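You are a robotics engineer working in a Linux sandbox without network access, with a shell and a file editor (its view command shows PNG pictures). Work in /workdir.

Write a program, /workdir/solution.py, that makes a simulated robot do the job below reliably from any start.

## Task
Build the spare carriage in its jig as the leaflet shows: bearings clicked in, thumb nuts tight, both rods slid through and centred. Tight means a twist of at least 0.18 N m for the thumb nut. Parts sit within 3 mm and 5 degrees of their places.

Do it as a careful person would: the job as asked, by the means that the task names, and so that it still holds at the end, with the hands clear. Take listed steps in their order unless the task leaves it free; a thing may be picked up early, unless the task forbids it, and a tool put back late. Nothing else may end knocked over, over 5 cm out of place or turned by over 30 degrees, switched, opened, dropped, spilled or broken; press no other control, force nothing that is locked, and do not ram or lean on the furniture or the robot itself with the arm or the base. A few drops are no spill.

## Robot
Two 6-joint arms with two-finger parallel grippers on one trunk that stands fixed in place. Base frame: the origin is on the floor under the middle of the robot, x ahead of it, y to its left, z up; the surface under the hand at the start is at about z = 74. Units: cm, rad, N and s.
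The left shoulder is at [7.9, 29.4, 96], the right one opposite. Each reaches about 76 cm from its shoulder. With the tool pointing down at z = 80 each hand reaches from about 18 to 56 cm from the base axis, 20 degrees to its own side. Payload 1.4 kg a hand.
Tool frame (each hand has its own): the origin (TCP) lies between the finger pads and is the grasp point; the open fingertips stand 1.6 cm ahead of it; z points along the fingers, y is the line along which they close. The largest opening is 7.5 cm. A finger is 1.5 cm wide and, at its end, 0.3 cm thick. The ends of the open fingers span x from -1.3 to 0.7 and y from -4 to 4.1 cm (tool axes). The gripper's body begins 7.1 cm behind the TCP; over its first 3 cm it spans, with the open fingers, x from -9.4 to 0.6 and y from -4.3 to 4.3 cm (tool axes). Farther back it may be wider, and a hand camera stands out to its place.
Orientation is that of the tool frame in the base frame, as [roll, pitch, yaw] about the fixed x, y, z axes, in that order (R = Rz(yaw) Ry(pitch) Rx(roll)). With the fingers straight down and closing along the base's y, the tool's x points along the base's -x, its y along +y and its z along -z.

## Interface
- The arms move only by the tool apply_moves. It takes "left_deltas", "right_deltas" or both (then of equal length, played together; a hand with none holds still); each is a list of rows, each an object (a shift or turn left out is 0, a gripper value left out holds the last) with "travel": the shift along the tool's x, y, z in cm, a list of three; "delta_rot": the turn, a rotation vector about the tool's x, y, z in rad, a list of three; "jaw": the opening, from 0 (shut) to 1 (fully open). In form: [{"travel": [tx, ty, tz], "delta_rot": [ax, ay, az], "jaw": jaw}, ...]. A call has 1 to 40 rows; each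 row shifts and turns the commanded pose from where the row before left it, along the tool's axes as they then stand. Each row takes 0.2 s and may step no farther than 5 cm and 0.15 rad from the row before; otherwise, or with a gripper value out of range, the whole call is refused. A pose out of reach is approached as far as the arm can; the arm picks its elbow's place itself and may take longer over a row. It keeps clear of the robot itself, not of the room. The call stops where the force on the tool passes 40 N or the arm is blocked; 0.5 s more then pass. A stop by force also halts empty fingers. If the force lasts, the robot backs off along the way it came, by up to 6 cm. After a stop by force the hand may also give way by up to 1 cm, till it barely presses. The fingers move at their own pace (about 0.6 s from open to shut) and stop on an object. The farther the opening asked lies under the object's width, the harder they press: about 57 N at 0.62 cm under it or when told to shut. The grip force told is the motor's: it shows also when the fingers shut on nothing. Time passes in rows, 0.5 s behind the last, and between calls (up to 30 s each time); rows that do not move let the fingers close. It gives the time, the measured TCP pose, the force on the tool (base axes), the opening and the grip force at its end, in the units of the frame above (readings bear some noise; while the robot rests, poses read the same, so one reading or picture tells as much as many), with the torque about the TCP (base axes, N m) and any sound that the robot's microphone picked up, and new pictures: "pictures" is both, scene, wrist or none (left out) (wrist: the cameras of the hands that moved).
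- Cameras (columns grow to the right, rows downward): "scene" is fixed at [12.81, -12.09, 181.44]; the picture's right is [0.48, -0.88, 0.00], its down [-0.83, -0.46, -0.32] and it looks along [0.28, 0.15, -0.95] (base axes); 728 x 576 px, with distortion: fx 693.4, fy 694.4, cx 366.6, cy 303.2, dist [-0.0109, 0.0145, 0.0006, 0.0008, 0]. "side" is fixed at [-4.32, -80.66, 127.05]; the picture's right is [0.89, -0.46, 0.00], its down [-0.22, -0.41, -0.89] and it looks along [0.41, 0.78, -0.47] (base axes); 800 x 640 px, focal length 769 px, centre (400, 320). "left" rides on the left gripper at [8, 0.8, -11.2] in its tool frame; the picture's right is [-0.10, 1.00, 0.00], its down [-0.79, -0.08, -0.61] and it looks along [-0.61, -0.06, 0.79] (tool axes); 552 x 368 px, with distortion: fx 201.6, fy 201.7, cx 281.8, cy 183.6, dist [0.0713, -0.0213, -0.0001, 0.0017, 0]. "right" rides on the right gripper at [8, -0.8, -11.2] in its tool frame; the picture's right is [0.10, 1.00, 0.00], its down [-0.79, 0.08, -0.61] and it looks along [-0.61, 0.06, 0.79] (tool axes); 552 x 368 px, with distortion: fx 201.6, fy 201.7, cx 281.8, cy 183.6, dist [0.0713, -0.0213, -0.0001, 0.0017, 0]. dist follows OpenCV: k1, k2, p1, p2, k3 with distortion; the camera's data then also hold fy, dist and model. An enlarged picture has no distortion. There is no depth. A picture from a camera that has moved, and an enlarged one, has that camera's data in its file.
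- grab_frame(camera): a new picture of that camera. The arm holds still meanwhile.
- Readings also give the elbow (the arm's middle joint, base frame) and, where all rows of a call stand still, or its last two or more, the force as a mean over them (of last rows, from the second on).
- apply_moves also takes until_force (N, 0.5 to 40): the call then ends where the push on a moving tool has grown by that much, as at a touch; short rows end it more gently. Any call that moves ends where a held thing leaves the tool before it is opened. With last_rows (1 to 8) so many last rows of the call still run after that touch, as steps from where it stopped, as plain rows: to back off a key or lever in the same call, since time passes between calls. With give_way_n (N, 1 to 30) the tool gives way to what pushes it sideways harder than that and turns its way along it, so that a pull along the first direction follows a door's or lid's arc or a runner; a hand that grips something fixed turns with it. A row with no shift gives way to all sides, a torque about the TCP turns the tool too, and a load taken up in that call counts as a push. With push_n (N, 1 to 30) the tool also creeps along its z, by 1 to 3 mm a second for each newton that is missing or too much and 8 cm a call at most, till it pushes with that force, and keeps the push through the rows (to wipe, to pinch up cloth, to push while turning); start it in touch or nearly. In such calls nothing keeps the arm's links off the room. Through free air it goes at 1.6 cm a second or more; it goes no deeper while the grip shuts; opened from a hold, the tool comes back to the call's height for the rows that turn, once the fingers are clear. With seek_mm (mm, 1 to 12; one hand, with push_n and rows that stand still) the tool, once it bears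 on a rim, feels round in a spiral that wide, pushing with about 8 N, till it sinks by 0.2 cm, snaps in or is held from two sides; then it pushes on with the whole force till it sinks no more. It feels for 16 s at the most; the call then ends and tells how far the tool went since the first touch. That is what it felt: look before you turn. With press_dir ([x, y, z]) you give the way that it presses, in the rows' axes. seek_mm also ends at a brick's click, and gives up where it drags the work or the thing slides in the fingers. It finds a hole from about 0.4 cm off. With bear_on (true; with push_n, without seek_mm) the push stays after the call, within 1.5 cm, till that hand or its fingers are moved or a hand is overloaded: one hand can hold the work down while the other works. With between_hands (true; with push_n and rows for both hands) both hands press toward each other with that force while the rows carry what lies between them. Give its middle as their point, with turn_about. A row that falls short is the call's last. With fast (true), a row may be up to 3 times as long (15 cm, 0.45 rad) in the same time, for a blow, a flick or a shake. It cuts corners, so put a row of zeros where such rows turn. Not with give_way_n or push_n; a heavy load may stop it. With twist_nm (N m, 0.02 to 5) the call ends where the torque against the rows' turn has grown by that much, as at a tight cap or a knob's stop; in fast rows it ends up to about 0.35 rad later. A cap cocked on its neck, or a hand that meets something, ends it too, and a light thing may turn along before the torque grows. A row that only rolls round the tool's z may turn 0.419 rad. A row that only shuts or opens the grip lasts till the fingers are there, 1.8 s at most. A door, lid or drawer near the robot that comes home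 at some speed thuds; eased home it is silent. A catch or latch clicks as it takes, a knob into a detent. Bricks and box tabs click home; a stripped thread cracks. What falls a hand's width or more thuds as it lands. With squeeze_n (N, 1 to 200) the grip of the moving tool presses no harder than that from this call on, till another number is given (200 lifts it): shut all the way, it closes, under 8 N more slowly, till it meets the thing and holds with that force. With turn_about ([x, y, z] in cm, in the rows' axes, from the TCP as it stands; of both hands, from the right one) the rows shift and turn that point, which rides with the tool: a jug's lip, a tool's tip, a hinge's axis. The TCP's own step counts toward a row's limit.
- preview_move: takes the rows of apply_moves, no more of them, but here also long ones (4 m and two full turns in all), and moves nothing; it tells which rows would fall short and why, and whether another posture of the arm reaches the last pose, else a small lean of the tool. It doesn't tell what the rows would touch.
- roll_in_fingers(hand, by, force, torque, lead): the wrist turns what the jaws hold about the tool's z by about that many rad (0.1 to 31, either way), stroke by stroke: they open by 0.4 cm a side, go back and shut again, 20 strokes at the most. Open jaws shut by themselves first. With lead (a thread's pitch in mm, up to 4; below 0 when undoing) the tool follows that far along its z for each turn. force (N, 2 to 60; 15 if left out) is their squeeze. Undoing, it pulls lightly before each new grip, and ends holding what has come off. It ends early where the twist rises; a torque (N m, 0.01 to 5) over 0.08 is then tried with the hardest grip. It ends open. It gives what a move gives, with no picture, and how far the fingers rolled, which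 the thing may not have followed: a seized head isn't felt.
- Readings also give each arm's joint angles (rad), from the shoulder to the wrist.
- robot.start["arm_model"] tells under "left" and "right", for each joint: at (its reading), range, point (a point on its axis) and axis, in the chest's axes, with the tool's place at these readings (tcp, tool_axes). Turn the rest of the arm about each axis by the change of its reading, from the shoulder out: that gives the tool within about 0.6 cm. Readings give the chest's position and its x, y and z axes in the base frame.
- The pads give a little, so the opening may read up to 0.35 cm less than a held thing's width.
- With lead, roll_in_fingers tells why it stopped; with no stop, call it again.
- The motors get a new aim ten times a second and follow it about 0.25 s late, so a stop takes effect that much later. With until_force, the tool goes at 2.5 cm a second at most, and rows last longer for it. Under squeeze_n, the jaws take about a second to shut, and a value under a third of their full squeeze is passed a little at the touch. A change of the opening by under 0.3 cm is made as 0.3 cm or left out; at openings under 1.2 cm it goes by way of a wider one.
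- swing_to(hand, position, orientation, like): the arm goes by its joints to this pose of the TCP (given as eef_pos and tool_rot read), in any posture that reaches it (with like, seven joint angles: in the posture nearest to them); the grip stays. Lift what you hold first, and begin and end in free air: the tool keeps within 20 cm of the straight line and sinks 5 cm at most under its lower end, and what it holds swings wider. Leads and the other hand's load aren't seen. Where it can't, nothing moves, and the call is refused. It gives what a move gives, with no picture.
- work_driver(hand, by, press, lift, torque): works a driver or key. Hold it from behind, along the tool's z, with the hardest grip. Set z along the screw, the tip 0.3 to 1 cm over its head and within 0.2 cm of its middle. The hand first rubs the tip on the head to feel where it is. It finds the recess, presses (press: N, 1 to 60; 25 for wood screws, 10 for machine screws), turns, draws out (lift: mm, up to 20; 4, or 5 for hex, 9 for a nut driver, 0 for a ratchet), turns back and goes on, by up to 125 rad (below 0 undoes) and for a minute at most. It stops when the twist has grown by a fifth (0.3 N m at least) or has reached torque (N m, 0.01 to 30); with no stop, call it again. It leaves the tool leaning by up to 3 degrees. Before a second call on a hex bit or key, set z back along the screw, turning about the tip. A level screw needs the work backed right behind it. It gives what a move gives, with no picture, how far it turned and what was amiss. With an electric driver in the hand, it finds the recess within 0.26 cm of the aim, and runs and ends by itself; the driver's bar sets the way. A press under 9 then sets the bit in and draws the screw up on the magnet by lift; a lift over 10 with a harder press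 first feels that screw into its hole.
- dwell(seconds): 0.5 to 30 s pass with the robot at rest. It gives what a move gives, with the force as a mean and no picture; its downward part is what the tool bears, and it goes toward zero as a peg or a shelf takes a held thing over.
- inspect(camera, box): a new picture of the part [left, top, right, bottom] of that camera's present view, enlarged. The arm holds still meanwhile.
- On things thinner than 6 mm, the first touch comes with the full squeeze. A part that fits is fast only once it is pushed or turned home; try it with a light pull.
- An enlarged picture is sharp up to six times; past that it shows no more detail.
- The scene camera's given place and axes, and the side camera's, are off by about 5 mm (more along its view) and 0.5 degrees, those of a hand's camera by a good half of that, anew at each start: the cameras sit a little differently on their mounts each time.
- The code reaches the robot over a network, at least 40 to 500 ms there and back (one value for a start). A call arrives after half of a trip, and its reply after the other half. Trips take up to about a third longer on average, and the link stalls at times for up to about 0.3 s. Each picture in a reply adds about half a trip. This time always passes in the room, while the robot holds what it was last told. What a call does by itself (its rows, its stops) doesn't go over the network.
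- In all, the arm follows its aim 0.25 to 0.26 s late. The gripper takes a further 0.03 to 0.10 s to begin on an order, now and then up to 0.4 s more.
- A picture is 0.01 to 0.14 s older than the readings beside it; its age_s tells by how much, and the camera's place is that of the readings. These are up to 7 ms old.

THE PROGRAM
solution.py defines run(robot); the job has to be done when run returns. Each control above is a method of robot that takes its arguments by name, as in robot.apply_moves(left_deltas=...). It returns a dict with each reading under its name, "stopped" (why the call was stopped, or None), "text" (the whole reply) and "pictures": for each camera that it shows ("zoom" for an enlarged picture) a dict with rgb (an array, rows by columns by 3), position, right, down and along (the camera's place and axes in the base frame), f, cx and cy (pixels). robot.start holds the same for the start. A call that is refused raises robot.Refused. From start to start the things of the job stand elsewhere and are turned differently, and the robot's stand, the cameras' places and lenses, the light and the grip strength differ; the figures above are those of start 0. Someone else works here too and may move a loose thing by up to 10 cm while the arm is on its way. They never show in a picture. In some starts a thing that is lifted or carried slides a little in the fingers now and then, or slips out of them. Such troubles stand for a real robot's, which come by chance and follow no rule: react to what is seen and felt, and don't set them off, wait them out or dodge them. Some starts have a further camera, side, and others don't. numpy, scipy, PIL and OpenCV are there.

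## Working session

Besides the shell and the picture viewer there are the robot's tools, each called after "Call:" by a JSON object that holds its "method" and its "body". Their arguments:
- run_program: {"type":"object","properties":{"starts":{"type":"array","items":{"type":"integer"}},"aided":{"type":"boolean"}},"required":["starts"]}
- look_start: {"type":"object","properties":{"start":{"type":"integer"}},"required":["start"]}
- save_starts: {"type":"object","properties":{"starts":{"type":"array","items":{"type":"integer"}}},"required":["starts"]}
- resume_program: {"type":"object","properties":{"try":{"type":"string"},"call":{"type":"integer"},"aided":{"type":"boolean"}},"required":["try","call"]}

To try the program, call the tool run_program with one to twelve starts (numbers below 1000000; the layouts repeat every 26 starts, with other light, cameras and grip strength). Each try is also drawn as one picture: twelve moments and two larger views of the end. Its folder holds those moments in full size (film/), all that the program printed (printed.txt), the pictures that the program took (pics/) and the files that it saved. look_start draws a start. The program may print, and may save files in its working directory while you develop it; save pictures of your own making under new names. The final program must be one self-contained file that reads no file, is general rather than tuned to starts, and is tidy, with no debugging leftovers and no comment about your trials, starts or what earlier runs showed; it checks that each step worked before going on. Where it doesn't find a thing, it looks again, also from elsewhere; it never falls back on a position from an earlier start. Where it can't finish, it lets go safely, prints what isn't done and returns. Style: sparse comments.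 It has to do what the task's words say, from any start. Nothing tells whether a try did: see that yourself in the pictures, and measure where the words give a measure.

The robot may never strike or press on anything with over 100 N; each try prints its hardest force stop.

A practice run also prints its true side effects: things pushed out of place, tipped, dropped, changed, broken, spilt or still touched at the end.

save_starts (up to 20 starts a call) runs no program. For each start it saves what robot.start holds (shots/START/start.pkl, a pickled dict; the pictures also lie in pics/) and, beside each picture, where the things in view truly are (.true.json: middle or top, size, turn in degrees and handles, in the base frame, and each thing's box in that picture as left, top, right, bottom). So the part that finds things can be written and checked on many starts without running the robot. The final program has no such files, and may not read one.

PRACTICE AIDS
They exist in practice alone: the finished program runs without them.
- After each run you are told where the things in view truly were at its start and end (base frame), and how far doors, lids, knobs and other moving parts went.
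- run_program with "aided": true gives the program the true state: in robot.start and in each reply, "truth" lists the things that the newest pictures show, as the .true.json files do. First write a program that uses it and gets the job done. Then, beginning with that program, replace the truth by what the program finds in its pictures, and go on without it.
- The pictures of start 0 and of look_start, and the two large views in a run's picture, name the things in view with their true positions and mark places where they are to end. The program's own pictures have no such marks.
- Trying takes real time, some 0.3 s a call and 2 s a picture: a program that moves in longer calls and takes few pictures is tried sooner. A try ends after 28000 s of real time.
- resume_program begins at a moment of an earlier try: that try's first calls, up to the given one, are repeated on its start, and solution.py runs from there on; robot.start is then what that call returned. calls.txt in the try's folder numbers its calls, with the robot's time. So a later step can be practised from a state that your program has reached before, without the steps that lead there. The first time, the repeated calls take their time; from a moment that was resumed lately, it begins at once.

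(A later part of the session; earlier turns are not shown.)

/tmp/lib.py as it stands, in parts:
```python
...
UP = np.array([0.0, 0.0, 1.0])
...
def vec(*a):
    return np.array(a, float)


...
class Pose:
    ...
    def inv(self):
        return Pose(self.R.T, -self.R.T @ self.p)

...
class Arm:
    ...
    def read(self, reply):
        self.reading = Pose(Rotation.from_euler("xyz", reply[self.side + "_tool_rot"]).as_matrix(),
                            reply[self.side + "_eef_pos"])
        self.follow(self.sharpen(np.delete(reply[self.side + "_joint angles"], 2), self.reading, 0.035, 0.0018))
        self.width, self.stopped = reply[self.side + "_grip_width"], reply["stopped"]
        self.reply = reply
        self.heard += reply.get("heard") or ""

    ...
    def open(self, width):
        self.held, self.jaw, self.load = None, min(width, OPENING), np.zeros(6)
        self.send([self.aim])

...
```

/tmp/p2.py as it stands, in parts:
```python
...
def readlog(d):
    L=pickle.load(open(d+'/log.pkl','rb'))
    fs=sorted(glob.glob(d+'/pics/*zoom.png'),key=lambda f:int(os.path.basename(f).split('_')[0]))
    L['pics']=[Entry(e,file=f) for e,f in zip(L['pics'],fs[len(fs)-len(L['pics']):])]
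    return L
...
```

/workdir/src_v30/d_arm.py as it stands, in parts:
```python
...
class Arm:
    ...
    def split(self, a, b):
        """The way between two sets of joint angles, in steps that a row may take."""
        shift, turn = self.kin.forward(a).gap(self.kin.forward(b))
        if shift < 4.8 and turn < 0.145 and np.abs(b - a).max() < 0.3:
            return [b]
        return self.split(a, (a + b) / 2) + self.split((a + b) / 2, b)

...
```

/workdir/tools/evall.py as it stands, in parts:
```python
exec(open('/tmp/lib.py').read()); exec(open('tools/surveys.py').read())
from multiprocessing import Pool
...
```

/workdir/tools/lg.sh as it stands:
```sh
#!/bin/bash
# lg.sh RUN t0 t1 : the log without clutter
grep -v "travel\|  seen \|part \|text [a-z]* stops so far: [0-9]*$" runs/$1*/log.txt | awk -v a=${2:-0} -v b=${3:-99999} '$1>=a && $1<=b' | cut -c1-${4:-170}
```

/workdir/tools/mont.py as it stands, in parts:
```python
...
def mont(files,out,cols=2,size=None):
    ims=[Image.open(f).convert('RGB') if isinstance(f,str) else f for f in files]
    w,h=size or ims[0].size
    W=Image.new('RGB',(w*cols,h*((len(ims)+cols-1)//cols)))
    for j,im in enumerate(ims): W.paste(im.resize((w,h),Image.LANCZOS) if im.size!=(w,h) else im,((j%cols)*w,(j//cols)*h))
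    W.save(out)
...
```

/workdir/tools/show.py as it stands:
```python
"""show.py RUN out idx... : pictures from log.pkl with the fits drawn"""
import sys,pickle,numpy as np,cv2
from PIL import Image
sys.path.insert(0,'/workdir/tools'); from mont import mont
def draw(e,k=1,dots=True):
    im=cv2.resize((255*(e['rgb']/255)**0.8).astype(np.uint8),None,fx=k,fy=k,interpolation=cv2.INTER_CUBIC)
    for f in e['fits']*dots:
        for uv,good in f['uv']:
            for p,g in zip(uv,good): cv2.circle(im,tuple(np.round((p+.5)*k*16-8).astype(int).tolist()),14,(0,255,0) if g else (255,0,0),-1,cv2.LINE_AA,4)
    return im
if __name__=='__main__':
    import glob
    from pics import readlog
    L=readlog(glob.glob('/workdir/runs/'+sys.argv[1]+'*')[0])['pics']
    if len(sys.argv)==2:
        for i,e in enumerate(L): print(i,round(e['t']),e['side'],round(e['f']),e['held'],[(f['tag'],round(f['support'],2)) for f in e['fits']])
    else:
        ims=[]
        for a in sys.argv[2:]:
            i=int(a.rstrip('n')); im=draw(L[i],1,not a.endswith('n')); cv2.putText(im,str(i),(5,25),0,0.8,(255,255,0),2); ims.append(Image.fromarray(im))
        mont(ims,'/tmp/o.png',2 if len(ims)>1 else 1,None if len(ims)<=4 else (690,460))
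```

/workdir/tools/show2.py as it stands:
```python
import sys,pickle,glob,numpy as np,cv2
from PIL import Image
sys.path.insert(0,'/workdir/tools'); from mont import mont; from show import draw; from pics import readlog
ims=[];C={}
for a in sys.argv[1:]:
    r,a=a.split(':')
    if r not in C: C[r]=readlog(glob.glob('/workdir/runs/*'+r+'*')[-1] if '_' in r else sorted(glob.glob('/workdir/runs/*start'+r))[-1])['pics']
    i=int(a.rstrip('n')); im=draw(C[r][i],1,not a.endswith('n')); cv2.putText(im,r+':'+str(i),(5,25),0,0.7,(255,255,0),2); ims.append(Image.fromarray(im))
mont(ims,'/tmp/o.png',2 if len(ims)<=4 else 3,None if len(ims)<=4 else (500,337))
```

```bash
cd /workdir; cat src/c_models.py; ls runs/030_start9378*; grep -n "rod\|bearing" runs/030_start9378*/printed.txt | tail -5; cat runs/030_start9378*/calls.txt | tail -3
```

```text
# ---------------------------------------------------------------- the things

# Carriage axes: origin in the middle of the base plate's top, the rods along y.
DECK = TABLE + 2.3
ALONG = about(vec(0, 1, 0))
CORNERS = [(1, 1), (1, -1), (-1, 1), (-1, -1)]
CLIPS = [vec(4.2 * sx, 3.6 * sy, 1.05) for sx, sy in CORNERS]
PINS = [vec(1.3 * sx, 1.7 * sy, 1.9) for sx, sy in CORNERS]
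STUDS = [vec(0, 4.8 * sy, 3.6) for sy in (1, -1)]


def disc(radius, z, material, x=0.0, y=0.0):
    return cylinder(radius, z - 0.002, z + 0.002, ANY, material, n=24, x=x, y=y)


def jig_solids():
    label = prism(oblong(-7.36, 0, 0.01, 3.7), -1.95, -0.85, SKIP)
    stand = [prism(oblong(0, 0, 7.35, 7.9), -2.3, -0.5, WOOD), label]
    plate = [prism(oblong(0, 0, 5.6, 6.2, 0.4), -0.5, 0, DARK, GOLD)]
    for (sx, sy), (x, y, _), (px, py, top) in zip(CORNERS, CLIPS, PINS):
        stand += [prism(oblong(6.12 * sx, 1.4 * sy, 0.47, 0.59), -0.5, -0.07, DARK),
                  prism(oblong(2.4 * sx, 6.71 * sy, 0.99, 0.46), -0.5, -0.07, DARK)]
        plate += [prism(oblong(x, y, 1.1, 1.55), 0, 0.3, DARK),
                  cylinder(0.45, 0, 0.3, STEEL, n=12, x=px, y=py),
                  cylinder(0.25, 0.3, top - 0.18, STEEL, n=12, x=px, y=py),
                  cylinder(0.25, top - 0.18, top, STEEL, n=12, x=px, y=py, top=0.16)]
        for s in (1, -1):
            plate += [prism(oblong(x + 0.96 * s, y, 0.13, 0.5), 0.3, 1.23, DARK),
                      prism(oblong(x, y + 1.4 * s, 0.6, 0.14), 0.3, 0.55, DARK)]
    for x, y, top in STUDS:
        plate += [cylinder(0.3, 0, top - 0.14, STEEL, n=12, y=y),
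                  cylinder(0.3, top - 0.14, top, STEEL, n=12, y=y, top=0.21)]
    return stand, plate


STAND, PLATE = jig_solids()
JIG = STAND + PLATE


class Kind:
    """A shape; a round part has its axis along z."""

    def __init__(self, name, solids, radius=0.0, half=0.0, zoom=6.0):
        self.name, self.solids, self.radius, self.half, self.zoom = name, solids, radius, half, zoom
        points = []
        for s in solids:
            step = max(0.22, np.ptp(s.corners, axis=0).max() / 45)
            points += [np.linspace(a, b, 2 + int(norm(b - a) / step)) for a, b in s.corners[s.edges[:, :2]]]
        points = np.vstack(points)
        self.points = points[np.unique(np.round(points / 0.17), axis=0, return_index=True)[1]]
        self.slabs = [s for s in solids if np.sort(np.ptp(s.corners, axis=0))[1] > 2]

    def extent(self, axis):
        """How far the part reaches below its middle."""
        return self.half * abs(axis[2]) + self.radius * math.hypot(axis[0], axis[1])


class Thing:
    def __init__(self, kind, pose, merit=0.0):
        self.kind, self.pose, self.merit = kind, pose, merit
        self.mounted = False


def blocks(name, material, *boxes):
    return Kind(name, [prism(oblong(*box[:4]), *box[4:], material) for box in boxes])


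BEARING = Kind("bearing", [cylinder(0.75, -1.15, 1.15, STEEL)] + [
    solid for s in (1, -1) for solid in (cylinder(0.75, 1.15 * s, 1.195 * s, STEEL, top=0.7), disc(0.63, 1.2 * s, DARK))], 0.75, 1.2)
IDLER = Kind("idler", [cylinder(0.9, 0.55, 0.7, BLUE, creased=True), cylinder(0.62, -0.55, 0.55, BLUE),
                       cylinder(0.9, -0.7, -0.55, BLUE, creased=True)], 0.9, 0.7)
SPACER = Kind("spacer", [cylinder(0.7, -0.98, 0.98, WHITE, creased=True)], 0.7, 1.0)
NUT = Kind("nut", [cylinder(1.272, -0.21, 0.61, BRASS), cylinder(0.67, -0.65, -0.21, BRASS),
                   disc(0.327, 0.65, ANY), disc(0.327, -0.65, ANY)], 1.3, 0.65, zoom=3.3)
ROD = Kind("rod", [cylinder(0.4, -9.9, 9.9, STEEL, n=16)]
           + [cylinder(0.4, 9.9 * s, 10 * s, STEEL, WHITE, n=16, top=0.31) for s in (1, -1)], 0.4, 10.0)
COVER = Kind("cover", [prism(oblong(0, 0, 2.5, 6.2, 0.5), -0.25, 0.25, DARK, GOLD)]
             + [disc(0.33, 0.25, DARK, y=y) for y in (4.8, -4.8)])
SMALL = BEARING, IDLER, SPACER, NUT
COUNTS = {BEARING: 4, IDLER: 4, SPACER: 2, COVER: 1, NUT: 2, ROD: 2}
CARRIAGE, HOLDER = Kind("carriage", PLATE), Kind("jig", STAND)
BOARD = Kind("parts board", [prism(oblong(0, 0, 7, 10), 0, 0.8, WOOD)] + [
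    solid for y in (-7.2, -2.4, 2.4, 7.2) for peg, ridge in ((4.7, -3.5), (0.1, -5.3))
    for solid in (cylinder(0.2, 0.8, 1.4, STEEL, n=8, x=peg, y=y), prism(oblong(ridge, y, 0.15, 0.6), 0.8, 1.15, WOOD))])
ROD_REST = blocks("rod rest", WOOD, (0, 0, 4, 6, 0, 0.6), *[(0, y, 3.3, 0.6, 0.6, 1.6) for y in (5, -5)],
                  *[(x, y, 0.15, 0.6, 1.6, 2) for y in (5, -5) for x in (-2.8, -1.6, 1.6, 2.8)])
COVER_REST = blocks("cover rest", WOOD, (0, 0, 2.2, 4.5, 0, 0.5), *[(0, y, 2.9, 0.55, 0, 1.4) for y in (3.7, -3.7)])
RESTS = {COVER: 1.65, ROD: 2.0}      # heights at which these lie on their rests
PLATFORM = blocks("robot's platform", DARK, (0, 0, 16.3, 43.7, 0, 10.8))
LEAFLET = Kind("leaflet", [Solid(*[[(0, y, 0), (17, y, 25.5), (19, y, 0)] for y in (-21.3, 21.3)], WHITE)])

# Gripper in tool axes. A finger's sections: z, x of its back, y of its inner and its outer face.
OPENING, FRONT, TIP = 7.5, 0.6, vec(0, 0, 1.2)
SECTIONS = [(1.49, -0.65, -0.02, 0.24), (-1.14, -2.81, 0.03, 0.71), (-4.5, -6.44, 0.45, 2.11)]


def finger_solids(width):
    solids = []
    for s in (1, -1):
        rings = [np.array([(x, s * (width / 2 + y), z) for x, y in
                           ((FRONT, inner), (FRONT, outer), (back, outer), (back, inner))])
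                 for z, back, inner, outer in SECTIONS]
        solids += [Solid(a, b, DARK) for a, b in zip(rings, rings[1:])]
    return solids + [prism(oblong(-4.4, 0, 5.1, max(4.3, width / 2 + 2.8)), -8.7, -4.5, SKIP)]
calls.txt
film
film.png
log.pkl
log.txt
pics
printed.txt
solution.py
states.pkl
1:A bearing was heard to pop; it has been pressed down again, but did not click.
1396 2496.5 s apply_moves
1397 2499.2 s apply_moves
1398 2500.7 s apply_moves
```

```bash
cd /workdir; python3 tools/show.py 030_start9378 | awk '$2>1560 && $2<1960'; grep -n "register\|held rod\|line up" runs/030_start9378*/log.txt | awk -F: '{print $2}' | awk '$1>1540 && $1<1925' | cut -c1-160 | head -40
```

```text
207 1564 right 821 rod [('sight', 0.76)]
208 1564 right 398 rod [('held', 0.79)]
209 1569 right 1214 rod [('held', 0.6), ('reg', 0.87)]
210 1569 right 398 rod [('held', 0.6)]
211 1569 right 1108 rod [('reg', 0.87)]
212 1572 right 1214 rod [('held', 0.61), ('reg', 0.85)]
213 1572 right 400 rod [('held', 0.61)]
214 1572 right 1109 rod [('reg', 0.85)]
215 1582 right 1029 rod [('reg', 0.89)]
216 1589 right 893 rod [('reg', 0.87)]
217 1594 right 823 rod [('reg', 0.86)]
218 1616 right 818 rod [('reg', 0.84)]
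219 1636 right 818 rod [('reg', 0.87)]
220 1656 right 824 rod [('reg', 0.86)]
221 1694 right 1214 rod [('held', 0.74), ('reg', 0.85)]
222 1694 right 411 rod [('held', 0.74)]
223 1694 right 1121 rod [('reg', 0.85)]
224 1704 right 1029 rod [('reg', 0.88)]
225 1711 right 900 rod [('reg', 0.86)]
226 1716 right 824 rod [('reg', 0.83)]
227 1734 right 824 rod [('reg', 0.84)]
228 1754 right 824 rod [('reg', 0.84)]
229 1774 right 824 rod [('reg', 0.87)]
230 1811 right 1214 rod [('held', 0.46), ('reg', 0.82)]
231 1811 right 419 rod [('held', 0.46)]
232 1811 right 1110 rod [('reg', 0.82)]
233 1820 right 1020 rod [('reg', 0.88)]
234 1827 right 899 rod [('reg', 0.82)]
235 1832 right 818 rod [('reg', 0.82)]
236 1850 right 821 rod [('reg', 0.83)]
237 1872 right 822 rod [('reg', 0.85)]
238 1890 right 818 rod [('reg', 0.83)]
239 1924 right 1215 rod [('held', 0.63), ('reg', 0.79)]
240 1924 right 428 rod [('held', 0.63)]
241 1924 right 1110 rod [('reg', 0.79)]
242 1934 right 1020 rod [('reg', 0.83)]
243 1941 right 887 rod [('reg', 0.82)]
244 1946 right 818 rod [('reg', 0.86)]
  1550 c812 held rod 0.66 76 rear -0.08 60.12 tip moved [ 0.07  0.   -0.05] w 0.68
  1564 c817 held rod 0.79 112 rear 0.00 70.97 tip moved [-0.01 -0.01  0.  ] w 0.68
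  1569 c821 held rod 0.60 89 rear 0.00 66.36 tip moved [-0.    0.02  0.  ] w 0.68
  1569 c822 register [0.87] 431 [-0.04 -0.2   0.05 -0.12  0.08  0.26]
  1569 c822 line up [ 0.23 -0.26  0.52] [-0.14 -0.    0.24]
  1572 c825 held rod 0.61 92 rear 0.00 66.65 tip moved [-0.05  0.01 -0.06] w 0.68
  1572 c826 register [0.85] 490 [ 0.02 -0.02  0.01 -0.11  0.09 -0.07]
  1572 c826 line up [ 0.13 -0.11  0.07] [-0.37 -0.01 -0.18]
  1582 c833 register [0.89] 427 [-0.01  0.04  0.02  0.05 -0.03  0.18]
  1589 c837 register [0.87] 518 [-0.08  0.12  0.09  0.37  0.1   0.01]
  1594 c840 register [0.86] 499 [-0.02  0.07 -0.    0.28  0.08 -0.15]
  1616 c851 register [0.84] 489 [ 0.06 -0.11 -0.05 -0.13 -0.   -0.21]
  1636 c861 register [0.87] 494 [ 0.03  0.03 -0.01 -0.13 -0.11 -0.08]
  1656 c871 register [0.86] 503 [ 0.01 -0.    0.02 -0.02 -0.03 -0.03]
  1694 c891 held rod 0.74 213 rear -0.08 70.31 tip moved [-0.01 -0.07 -0.15] w 0.68
  1694 c892 register [0.85] 456 [ 0.02 -0.13 -0.05 -0.29 -0.02  0.38]
  1694 c892 line up [ 0.13  0.03 -0.15] [-0.65 -0.01  0.67]
  1704 c899 register [0.88] 366 [-0.12  0.15  0.1   0.23  0.02  0.22]
  1711 c903 register [0.86] 484 [0.02 0.02 0.03 0.12 0.03 0.01]
  1716 c906 register [0.83] 447 [-0.04  0.08 -0.04  0.2   0.05 -0.3 ]
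  1734 c915 register [0.84] 446 [ 0.07 -0.12 -0.05 -0.18 -0.26 -0.19]
  1754 c925 register [0.84] 496 [ 0.04  0.01  0.09 -0.05  0.12 -0.09]
  1774 c935 register [0.87] 543 [ 0.02 -0.02  0.05  0.04 -0.33  0.12]
  1811 c954 held rod 0.46 99 rear -0.08 80.82 tip moved [-0.03 -0.08 -0.18] w 0.68
  1811 c955 register [0.82] 495 [ 0.01 -0.12 -0.15 -0.21  0.4   0.23]
  1811 c955 line up [-0.    0.02 -0.45] [-0.68 -0.01  0.6 ]
  1820 c961 register [0.88] 468 [-0.11  0.13  0.06  0.01  0.05  0.27]
  1827 c965 register [0.82] 529 [-0.01  0.03  0.04  0.21  0.03 -0.02]
  1832 c968 register [0.82] 521 [-0.05  0.04 -0.06  0.16  0.16 -0.24]
  1850 c977 register [0.83] 538 [ 0.1  -0.12 -0.02 -0.13 -0.08 -0.22]
  1872 c988 register [0.85] 462 [ 0.    0.06 -0.   -0.09 -0.14 -0.06]
  1890 c997 register [0.83] 517 [ 0.03 -0.04  0.02 -0.01  0.05 -0.06]
  1924 c1015 held rod 0.63 219 rear -0.16 73.16 tip moved [ 0.   -0.08 -0.26] w 0.68
  1924 c1016 register [0.79] 537 [ 0.04 -0.11 -0.06 -0.16  0.1   0.4 ]
  1924 c1016 line up [ 0.09 -0.02 -0.31] [-0.73 -0.01  0.5 ]
```

```bash
cd /workdir; cat > /tmp/z1.py <<'EOF'
import sys,glob,numpy as np,cv2
sys.path.insert(0,'/workdir/tools'); from pics import readlog; from mont import mont
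from PIL import Image
run=sys.argv[1]; L=readlog(sorted(glob.glob('/workdir/runs/*start'+run))[-1])['pics']
box=[int(v) for v in sys.argv[2].split(',')]; k=float(sys.argv[3])
ims=[]
for a in sys.argv[4:]:
    e=L[int(a)]; im=(255*(e['rgb']/255)**0.7).astype(np.uint8)[box[1]:box[3],box[0]:box[2]]
    im=cv2.resize(im,None,fx=k,fy=k,interpolation=cv2.INTER_CUBIC); cv2.putText(im,a,(5,25),0,0.8,(255,255,0),2); ims.append(Image.fromarray(im))
mont(ims,'/tmp/o.png',min(len(ims),4),None)
print(L[int(a)].keys())
EOF
python3 /tmp/z1.py 9378 0,0,552,368 1.0 216 217 218 226; cp /tmp/o.png /tmp/o1.png; python3 tools/show2.py 9378:216n 9378:217n 9378:218n 9378:226n
```

```text
dict_keys(['t', 'side', 'call', 'f', 'c', 'pose', 'links', 'tint', 'width', 'eye', 'hold', 'held', 'fits', 'file'])
```

View /tmp/o.png

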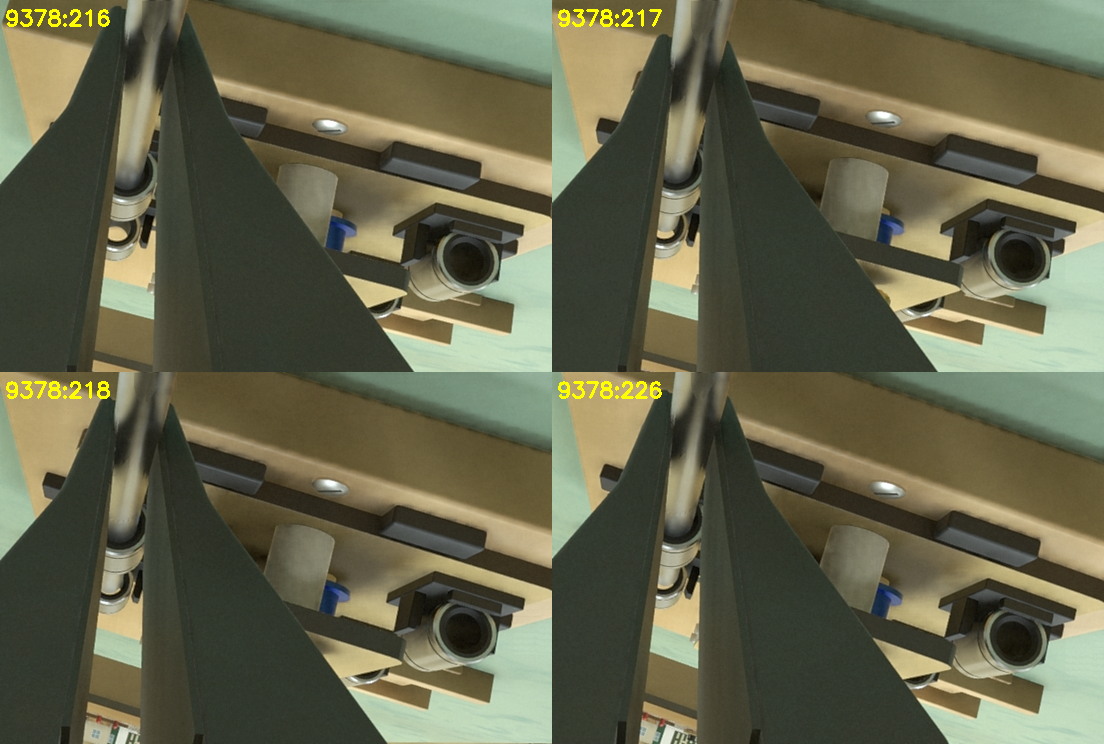

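```bash
cd /workdir; python3 /tmp/z1.py 9378 80,140,160,280 4.5 216 217 218 226
```

```text
dict_keys(['t', 'side', 'call', 'f', 'c', 'pose', 'links', 'tint', 'width', 'eye', 'hold', 'held', 'fits', 'file'])
```

View /tmp/o.png

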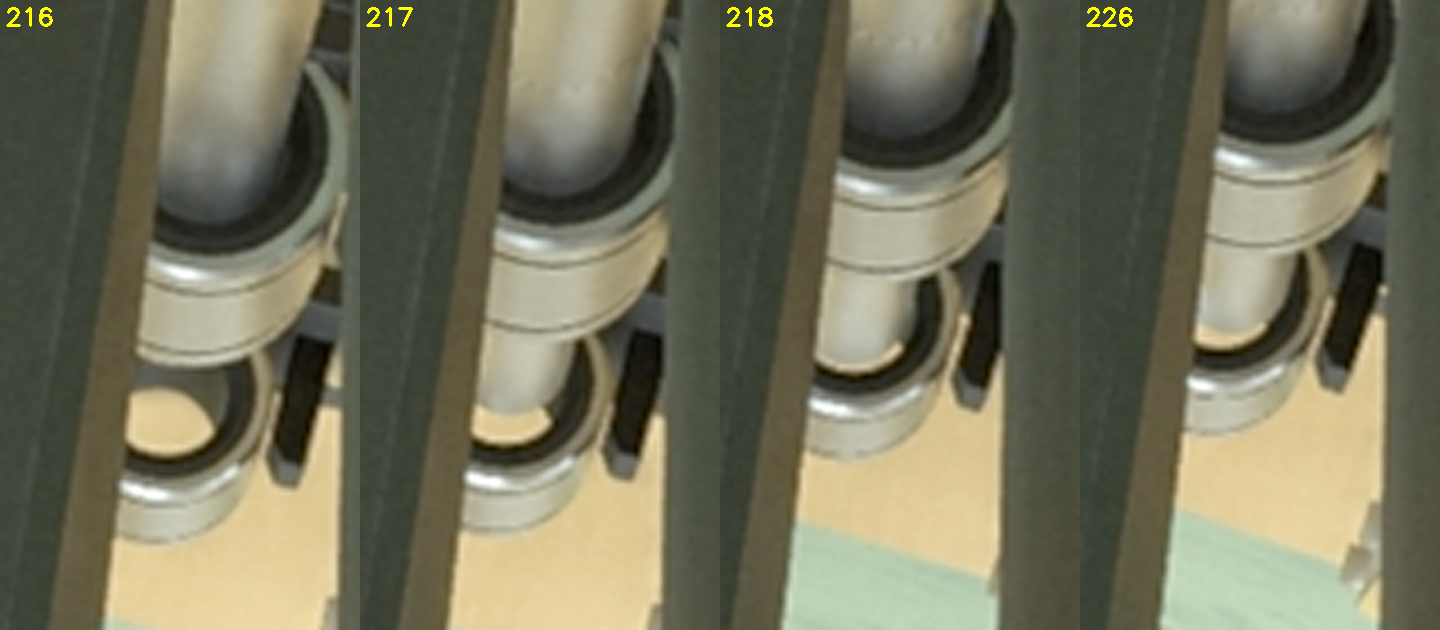

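```bash
cd /workdir; cat exp/dbg0.py | head -120; sed -n 1,80p src/b_vision.py
```

```text
import pickle,time,os
np.set_printoptions(precision=2,suppress=True,linewidth=220)
LOG=[];PICS=[];NOW=[0.0,0]
def note(*a):
    LOG.append('%6.0f c%d '%tuple(NOW)+' '.join('%.2f'%x if isinstance(x,float) else str(x) for x in a))
TR=[]
def trace(arm,n):
    r=arm.reply; NOW[0]=r["time"]
    TR.append(dict(t=r['time'],side=arm.side,n=n,q=arm.q.copy(),aim=arm.aim.copy(),way=arm.way.copy(),load=arm.load.copy(),drag=arm.drag.copy(),w=arm.width,g=r[arm.side+'_grasp_force'],F=r[arm.side+'_ft_force'],M=r[arm.side+'_moment'],p=arm.pose().p))
    extra=[l for l in r['text'].split('\n') if not l.startswith(('left_','right_','time','chest','stops so far')) and 'joints allow' not in l]
    if extra: note('   text',arm.side,' | '.join(extra)[:260])
def keep(arm,pic):
    pic.n=len(PICS)
    PICS.append(dict(t=NOW[0],side=arm.side,call=NOW[1],f=pic.f,c=pic.c,pose=(pic.pose.R,pic.pose.p),links=pic.links,tint=pic.tint,width=arm.width,eye=(arm.eye.R,arm.eye.p),hold=(arm.hold.R,arm.hold.p),held=arm.held and arm.held.kind.name,fits=[]))
def snap(tag,fit,pics):
    for pic in pics:
        PICS[pic.n]['fits'].append(dict(tag=tag,pose=(fit.pose.R,fit.pose.p),support=fit.support,count=fit.count,
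            uv=[(o.pic.pixel(fit.pose(o.points)).astype(np.float32),fit.good[i:i+len(o.points)]) for o,i in zip(fit.outlines,np.cumsum([0]+[len(o.points) for o in fit.outlines])) if o.pic is pic] if fit.count else []))
def dump():
    note('CPU',time.process_time())
    open('log.txt','w').write('\n'.join(LOG)+'\n'); pickle.dump(dict(pics=PICS,trace=TR),open('log.pkl','wb'))
class Counted:
    def __init__(s,r): s.r=r; s.start=r.start; s.Refused=r.Refused
    def __getattr__(s,n):
        def f(*a,**k):
            NOW[1]+=1; return getattr(s.r,n)(*a,**k)
        return f
def plain(x,job):
    if isinstance(x,Pose): return ('Pose',x.R,x.p)
    if isinstance(x,Thing): return ('Thing',job.things.index(x))
    if isinstance(x,Arm): return ('Arm',x.side)
    if isinstance(x,Solid): return ('Solid',x.__dict__)
    return x
def unplain(x,job):
    if isinstance(x,tuple) and x and isinstance(x[0],str):
        if x[0]=='Pose': return Pose(x[1],x[2])
        if x[0]=='Thing': return job.things[x[1]]
        if x[0]=='Arm': return getattr(job,x[1])
        if x[0]=='Solid': s=Solid.__new__(Solid); s.__dict__.update(x[1]); return s
    return x
STATES={}
def checkpoint(job,tag,**k):
    note('CHECKPOINT',tag,'call',NOW[1])
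    STATES[NOW[1]]=copy.deepcopy(dict(tag=tag,t=NOW[0],extra={a:plain(b,job) for a,b in k.items()},things=[(t.kind.name,t.pose.R,t.pose.p,t.merit,t.mounted) for t in job.things],
        job={a:plain(b,job) for a,b in job.__dict__.items() if a not in('things','arms','left','right','bad_grips')},
        arms=[{a:plain(b,job) for a,b in arm.__dict__.items() if a not in('robot','kin','reply')}|{'base':arm.kin.base} for arm in job.arms]))
    STATES[NOW[1]]['arms']=[a|{'lens':{k:(v if k!='rgb' else np.zeros((368,552,0))) for k,v in a['lens'].items()}} for a in STATES[NOW[1]]['arms']]
    pickle.dump(STATES,open('states.pkl','wb')); open('log.txt','w').write('\n'.join(LOG)+'\n')
def restore(robot,S):
    job=Job.__new__(Job); K={k.name:k for k in globals().values() if isinstance(k,Kind)}; job.things=[]
    for n,R,p,m,mo in S['things']:
        t=Thing(K[n],Pose(R,p),m); t.mounted=mo; job.things.append(t)
    job.arms=job.right,job.left=Arm.__new__(Arm),Arm.__new__(Arm)
    for arm,d in zip(job.arms,S['arms']):
        arm.calls=0; arm.__dict__.update({a:unplain(b,job) for a,b in d.items()}); arm.robot=robot; arm.kin=Kinematics(arm.side,d['base'])
    job.failures=[]; job.bad_grips=[]; job.__dict__.update({a:unplain(b,job) for a,b in S['job'].items()})
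    return job,{a:unplain(b,job) for a,b in S['extra'].items()}
RESUME=None
def run(robot):
    import traceback
    robot=Counted(robot)
    try:
        if RESUME:
            job,extra=restore(robot,RESUME[1]); NOW[:]=RESUME[1]['t'],RESUME[0]
        else: job,extra=Job(robot),{}
        main(job,extra)
    except Exception:
        note(traceback.format_exc()); print(traceback.format_exc().strip().split('\n')[-1],'at %.0f s'%NOW[0])
    finally: dump()
def main(job,extra):
    if not job.jig: job.survey()
    if RESUME:
        job.busy and job.busy.resume()
    for kind,pose in STEPS:
        place=job.jig@pose
        if not any(t.mounted and t.kind is kind and norm(t.pose.p-place.p)<1 for t in job.things):
            if 'thing' in extra:
                th=extra.pop('thing')
                if {BEARING: job.click, NUT: job.screw_down, ROD: job.centre}.get(kind, job.check)(th,place): th.pose,th.mounted=place,True; continue
            checkpoint(job,kind.name); job.mount(kind,place)
    checkpoint(job,'end'); job.busy and job.park(job.busy); print('done at %.0f s'%NOW[0])


# ---------------------------------------------------------------- pictures and model fitting

ANY, DARK, GOLD, WOOD, STEEL, BLUE, WHITE, BRASS, SKIP = range(9)
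TINT = {DARK: (40, 38, 40), GOLD: (200, 160, 80), WOOD: (200, 150, 95), BLUE: (25, 55, 130),
        WHITE: (200, 195, 180), BRASS: (170, 120, 30), ANY: (130, 150, 115)}


def contrast_table():
    """For two materials, the colour change expected across their border (zero: any change)."""
    table = np.zeros((9, 9, 3), np.float32)
    for a in TINT:
        for b in TINT:
            if a != b and (DARK in (a, b) or not {a, b} & {BRASS, WHITE}):
                table[a, b] = unit(vec(*TINT[b]) - vec(*TINT[a]))
    table[DARK, STEEL] = unit(np.ones(3))
    return table


CONTRAST = contrast_table()


class Picture:
    """An undistorted picture; pose is the camera's (x right, y down, z along the view)."""

    def __init__(self, data):
        self.f, self.c = float(data["f"]), vec(data["cx"], data["cy"])
        rgb = data["rgb"]
        self.h, self.w = rgb.shape[:2]
        if "dist" in data:
            K = np.array([[self.f, 0, self.c[0]], [0, data["fy"], self.c[1]], [0, 0, 1]])
            rgb = cv2.undistort(rgb, K, np.asarray(data["dist"], float), None,
                                np.array([[self.f, 0, self.c[0]], [0, self.f, self.c[1]], [0, 0, 1]]))
        self.rgb = rgb.astype(np.float32)
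        u, _, v = np.linalg.svd(np.array([data["right"], data["down"], data["along"]], float).T)
        self.pose = Pose(u @ v, data["position"])
        self.blurred = {}

    def smooth(self, sigma):
        if sigma not in self.blurred:
            self.blurred[sigma] = cv2.GaussianBlur(self.rgb, (0, 0), sigma)
        return self.blurred[sigma]

    def pixel(self, local):
        return self.f * local[..., :2] / np.maximum(local[..., 2:], 0.5) + self.c

    def project(self, points):
        return self.pixel(self.pose.inv()(points))

    def rays(self, uv):
        n = (np.asarray(uv, float) - self.c) / self.f
        return np.concatenate([n, np.ones_like(n[..., :1])], -1)

    def on_level(self, uv, z):
        d = self.rays(uv) @ self.pose.R.T
        return self.pose.p + d * ((z - self.pose.p[2]) / np.minimum(d[..., 2:], -1e-3))

    def inside(self, uv, margin=0):
        return np.all((uv >= margin) & (uv <= vec(self.w, self.h) - 1 - margin), -1)


def sample(image, uv):
    uv = np.asarray(uv, np.float32)
    flat = uv.reshape(len(uv), -1, 2)
    out = cv2.remap(image, flat[..., 0], flat[..., 1], cv2.INTER_LINEAR, borderMode=cv2.BORDER_REPLICATE)
    return out.reshape(uv.shape[:-1] + image.shape[2:])


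class Solid:
    """A convex solid between two rings of corners."""

    def __init__(self, low, high, side, cap=None, creased=False):
        n = len(low)
        self.corners = np.vstack([low, high]).astype(float)
        self.creased = creased
        c, i = self.corners, np.arange(n)
        j = (i + 1) % n
        cap_normal = lambda r: np.cross(r - r.mean(0), np.roll(r, -1, 0) - r.mean(0)).sum(0)
        normals = np.vstack([np.cross(c[j + n] - c[i], c[i + n] - c[j]), cap_normal(c[:n]), cap_normal(c[n:])])
```

```bash
cd /workdir; cat > /tmp/z2.py <<'EOF'
import sys,glob,numpy as np,cv2
sys.path.insert(0,'/workdir/tools'); from pics import readlog; from mont import mont
from PIL import Image
exec(open('/tmp/lib.py').read())
def view(run,idx,lx,k=5,half=45):
    global C
    if run not in C: C[run]=readlog(sorted(glob.glob('/workdir/runs/*start'+run))[-1])['pics']
    e=C[run][idx]; J=Pose(*e['fits'][-1]['pose']); f,c=e['f'],e['c']
    px=lambda P:f*P[...,:2]/P[...,2:]+c
    eye=J.inv().p; s=-np.sign(eye[1])
    rod=J.inv()@Pose(*e['eye']).inv()@Pose(*e['hold'])
    lx=4.2*np.sign(rod.p[0])
    mid=px(J(vec(lx,s*1.0,1.05))); o=(mid-[half,half*1.3]).astype(int)
    im=(255*(e['rgb']/255)**0.7).astype(np.uint8); im=cv2.copyMakeBorder(im,99,99,99,99,0)[o[1]+99:o[1]+99+int(2.6*half),o[0]+99:o[0]+99+2*half]
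    im=cv2.resize(im,None,fx=k,fy=k,interpolation=cv2.INTER_CUBIC)
    def circ(r,y,col,P=None):
        a=np.linspace(0,2*np.pi,24,endpoint=False); pts=np.c_[lx+r*np.cos(a),np.full(24,y),1.05+r*np.sin(a)] if P is None else P(np.c_[r*np.cos(a),r*np.sin(a),np.full(24,y)])
        for p in (px(J(pts))-o+.5)*k-.5: cv2.circle(im,tuple(np.round(p*16).astype(int).tolist()),20,col,-1,cv2.LINE_AA,4)
    circ(0.75,s*2.4,(0,255,0)); circ(0.42,s*2.4,(255,0,0)); circ(0.75,s*4.8,(0,255,0)); circ(0.75,-s*2.4,(0,255,255)); circ(0.75,-s*4.8,(0,255,255)); circ(0.4,-s*4.8,(255,0,255))
    circ(0.4,9.9,(0,0,255),rod)
    cv2.putText(im,run+':'+str(idx),(5,25),0,0.8,(255,255,0),2)
    print(run,idx,'tip',rod(10*UP).round(2),'at first',(rod.p+rod.R[:,2]*((-s*3.6-rod.p[1])/rod.R[1,2])).round(2),'grip',(rod(-2*UP)).round(2),'eye',eye.round(1))
    return Image.fromarray(im)
C={}
ims=[view(*(lambda r,i:(r,int(i)))(*a.split(':')),0) for a in sys.argv[1:]]
mont(ims,'/tmp/o.png',min(len(ims),4),None)
EOF
python3 /tmp/z2.py 9378:217 9378:218 9378:220 9378:226; python3 tools/show.py 030_start9380 | grep rod | tail -32
```

```text
9378 217 tip [4.16 1.63 1.07] at first [ 4.19 -3.6   1.13] grip [  4.23 -10.37   1.2 ] eye [  3.9 -23.4   6.5]
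9378 218 tip [4.2  1.94 1.04] at first [ 4.21 -3.6   1.06] grip [  4.23 -10.06   1.08] eye [  3.7 -23.2   6. ]
9378 220 tip [4.18 1.76 1.04] at first [ 4.17 -3.6   1.05] grip [  4.16 -10.24   1.07] eye [  3.2 -23.4   6. ]
9378 226 tip [4.21 1.66 1.09] at first [ 4.24 -3.6   1.13] grip [  4.28 -10.34   1.18] eye [  3.7 -23.4   6.1]
177 1468 right 448 rod [('held', 0.68)]
178 1482 right 848 rod [('sight', 0.74)]
179 1482 right 448 rod [('held', 0.76)]
180 1488 right 1214 rod [('held', 0.67), ('reg', 0.93)]
181 1488 right 448 rod [('held', 0.67)]
182 1488 right 1131 rod [('reg', 0.93)]
183 1492 right 1214 rod [('held', 0.67), ('reg', 0.91)]
184 1492 right 448 rod [('held', 0.67)]
185 1492 right 1143 rod [('reg', 0.91)]
186 1517 right 1214 rod [('held', 0.7), ('reg', 0.89)]
187 1517 right 451 rod [('held', 0.7)]
188 1517 right 1131 rod [('reg', 0.89)]
189 1528 right 1059 rod [('reg', 0.87)]
190 1536 right 930 rod [('reg', 0.9)]
191 1541 right 860 rod [('reg', 0.86)]
200 1645 right 436 rod [('held', 0.59)]
201 1658 right 818 rod [('sight', 0.73)]
202 1658 right 424 rod [('held', 0.68)]
203 1664 right 1214 rod [('held', 0.57), ('reg', 0.85)]
204 1664 right 421 rod [('held', 0.57)]
205 1664 right 1102 rod [('reg', 0.85)]
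206 1676 right 1005 rod [('reg', 0.84)]
207 1684 right 883 rod [('reg', 0.83)]
208 1689 right 820 rod [('reg', 0.82)]
```

View /tmp/o.png

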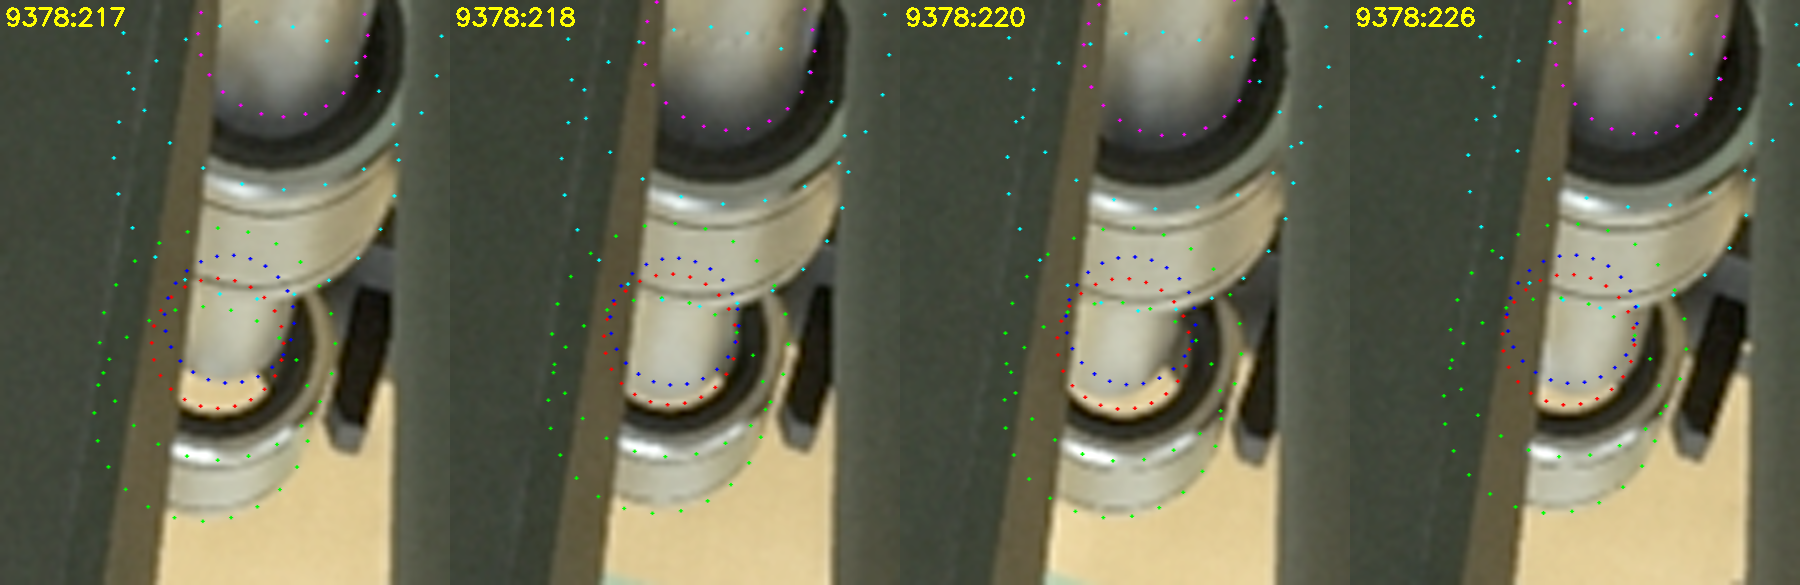

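```bash
cd /workdir; for r in 030_start9380 030_start9373 027_start7291 027_start7289 030_start9379 027_start6260; do echo $r; python3 tools/show.py $r | grep "rod \[('reg'" | awk '{printf "%s@%s ",$1,$2}'; echo; done; python3 /tmp/z2.py 9380:191 9380:208 9380:190 9378:216
```

```text
030_start9380
182@1488 185@1492 188@1517 189@1528 190@1536 191@1541 205@1664 206@1676 207@1684 208@1689 
030_start9373
175@1378 176@1389 177@1396 178@1401 192@1493 193@1501 194@1508 195@1513 
027_start7291
278@2095 279@2104 280@2110 281@2114 282@2131 283@2149 284@2166 287@2200 290@2202 293@2204 294@2214 295@2220 296@2225 375@2384 378@2401 381@2404 384@2406 385@2427 386@2433 387@2437 388@2465 389@2467 390@2484 
027_start7289
224@1866 225@1877 226@1885 227@1890 228@1912 229@1933 230@1955 233@1993 234@2014 235@2022 236@2027 274@2312 275@2323 276@2331 277@2336 
030_start9379
265@1468 266@1481 267@1487 268@1491 285@1568 286@1576 287@1582 288@1586 289@1605 
027_start6260
363@1858 366@1861 367@1869 368@1876 369@1880 389@1970 392@1972 393@1981 394@1988 395@1992 
9380 191 tip [4.2  1.55 1.06] at first [ 4.22 -3.6   1.1 ] grip [  4.24 -10.45   1.16] eye [  3.8 -24.3   6.6]
9380 208 tip [-4.2   1.52  1.03] at first [-4.19 -3.6   1.07] grip [ -4.18 -10.48   1.14] eye [ -3.  -24.    6.5]
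9380 190 tip [ 4.19 -0.28  1.05] at first [ 4.19 -3.6   1.06] grip [  4.2  -12.28   1.08] eye [  3.7 -26.2   6.5]
9378 216 tip [ 4.21 -0.33  1.04] at first [ 4.2  -3.6   1.06] grip [  4.19 -12.33   1.12] eye [  3.8 -25.4   6.3]
```

View /tmp/o.png

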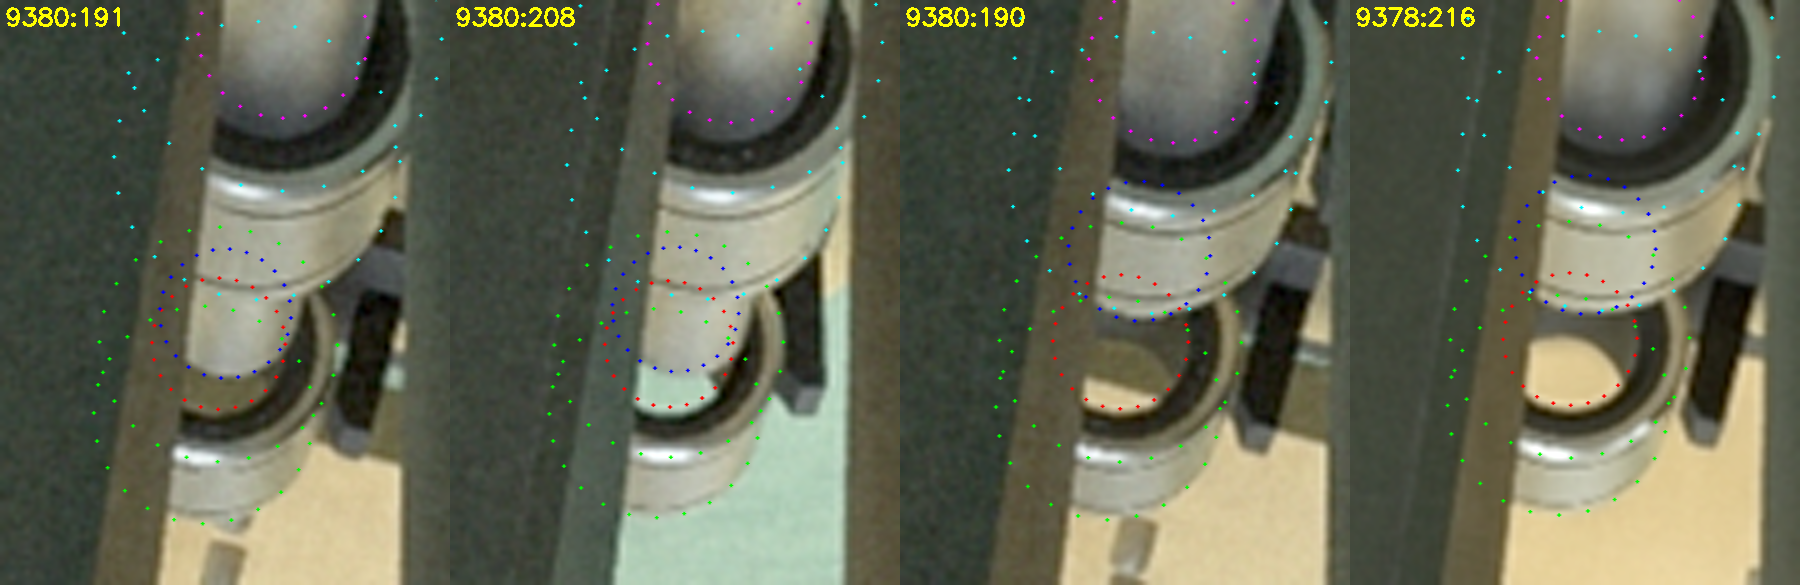

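```bash
cd /workdir; python3 /tmp/z2.py 7291:281 7291:282 7291:283 7291:296 7289:227 7289:228 7289:229 7289:236; ./tools/lg.sh 030_start9380 1510 1575 200 | grep "fed\|lined"
```

```text
  1525 c732 lined 0 [ 0.03 -0.02  0.04]
  1531 c735 fed -12.66 to -12.60 spin -0.007 force 0.0 [ 0.01 -0.    0.  ] [0.005, -0.047, 0.01, -0.011, -0.027, 0.006] [10.4, -4.0, -3.3] [-0.13, 0.08, 0.03] 
  1533 c736 fed -11.58 to -11.40 spin 0.000 force 0.0 [ 0.08 -0.    0.04] [0.008, -0.046, 0.008, -0.008, 0.008, 0.014] [11.9, -3.6, -3.8] [0.02, 0.05, 0.05] 
  1536 c737 fed -10.29 to -10.20 spin 0.000 force 0.0 [ 0.05 -0.    0.05] [0.008, -0.047, 0.011, -0.01, 0.007, 0.015] [11.3, -3.3, -3.7] [0.05, 0.04, 0.11] 
  1539 c739 fed -9.21 to -9.20 spin 0.000 force 0.0 [ 0.03 -0.    0.01] [0.007, -0.049, 0.013, -0.01, 0.006, 0.015] [10.6, -3.6, -3.7] [0.08, 0.04, 0.02] 
  1541 c740 fed -8.43 to -8.30 spin 0.000 force 0.0 [ 0.02 -0.    0.06] [0.008, -0.049, 0.014, -0.013, 0.002, 0.015] [10.5, -3.2, -3.0] [0.04, 0.02, 0.09] 
  1544 c742 fed -7.81 to -7.60 spin 0.000 force 0.0 [-0.   -0.    0.02] [0.007, -0.046, 0.009, -0.009, -0.005, 0.012] [9.6, -3.1, -3.0] [-0.01, 0.04, 0.03] 
  1547 c743 fed -7.33 to -7.51 spin -0.007 force 1.0 [ 0.01 -0.   -0.01] [0.008, -0.046, 0.007, -0.001, -0.047, 0.007] [11.0, -3.6, -3.4] [-0.16, 0.06, 0.01] 
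  1549 c744 fed -7.25 to -7.03 spin 0.000 force 1.0 [-0.04 -0.   -0.04] [0.016, -0.047, 0.007, -0.007, -0.045, 0.015] [10.0, -4.8, -3.8] [-0.1, 0.11, 0.05] 
  1551 c745 fed -7.18 to -6.95 spin -0.007 force 2.0 [-0.01 -0.   -0.02] [0.023, -0.048, 0.011, -0.01, -0.061, 0.016] [9.9, -5.1, -3.7] [-0.12, 0.03, 0.06] 
  1554 c746 fed -6.28 to -6.88 spin 0.000 force 3.0 [-0.01  0.   -0.  ] [0.013, -0.047, 0.01, -0.002, -0.077, 0.007] [9.3, -2.4, -4.2] [-0.38, 0.03, -0.09] 
  1556 c747 fed -6.26 to -6.13 spin 0.000 force 0.0 [-0.05  0.   -0.04] [0.01, -0.051, 0.016, -0.018, -0.016, 0.019] [8.3, -3.1, -4.1] [-0.06, 0.03, 0.19] Traceback (most recent call last):
  File "/tmp/z2.py", line 25, in <module>
    ims=[view(*(lambda r,i:(r,int(i)))(*a.split(':')),0) for a in sys.argv[1:]]
         ~~~~^^^^^^^^^^^^^^^^^^^^^^^^^^^^^^^^^^^^^^^^^^^
  File "/tmp/z2.py", line 8, in view
    e=C[run][idx]; J=Pose(*e['fits'][-1]['pose']); f,c=e['f'],e['c']
      ~~~~~~^^^^^
IndexError: list index out of range
```

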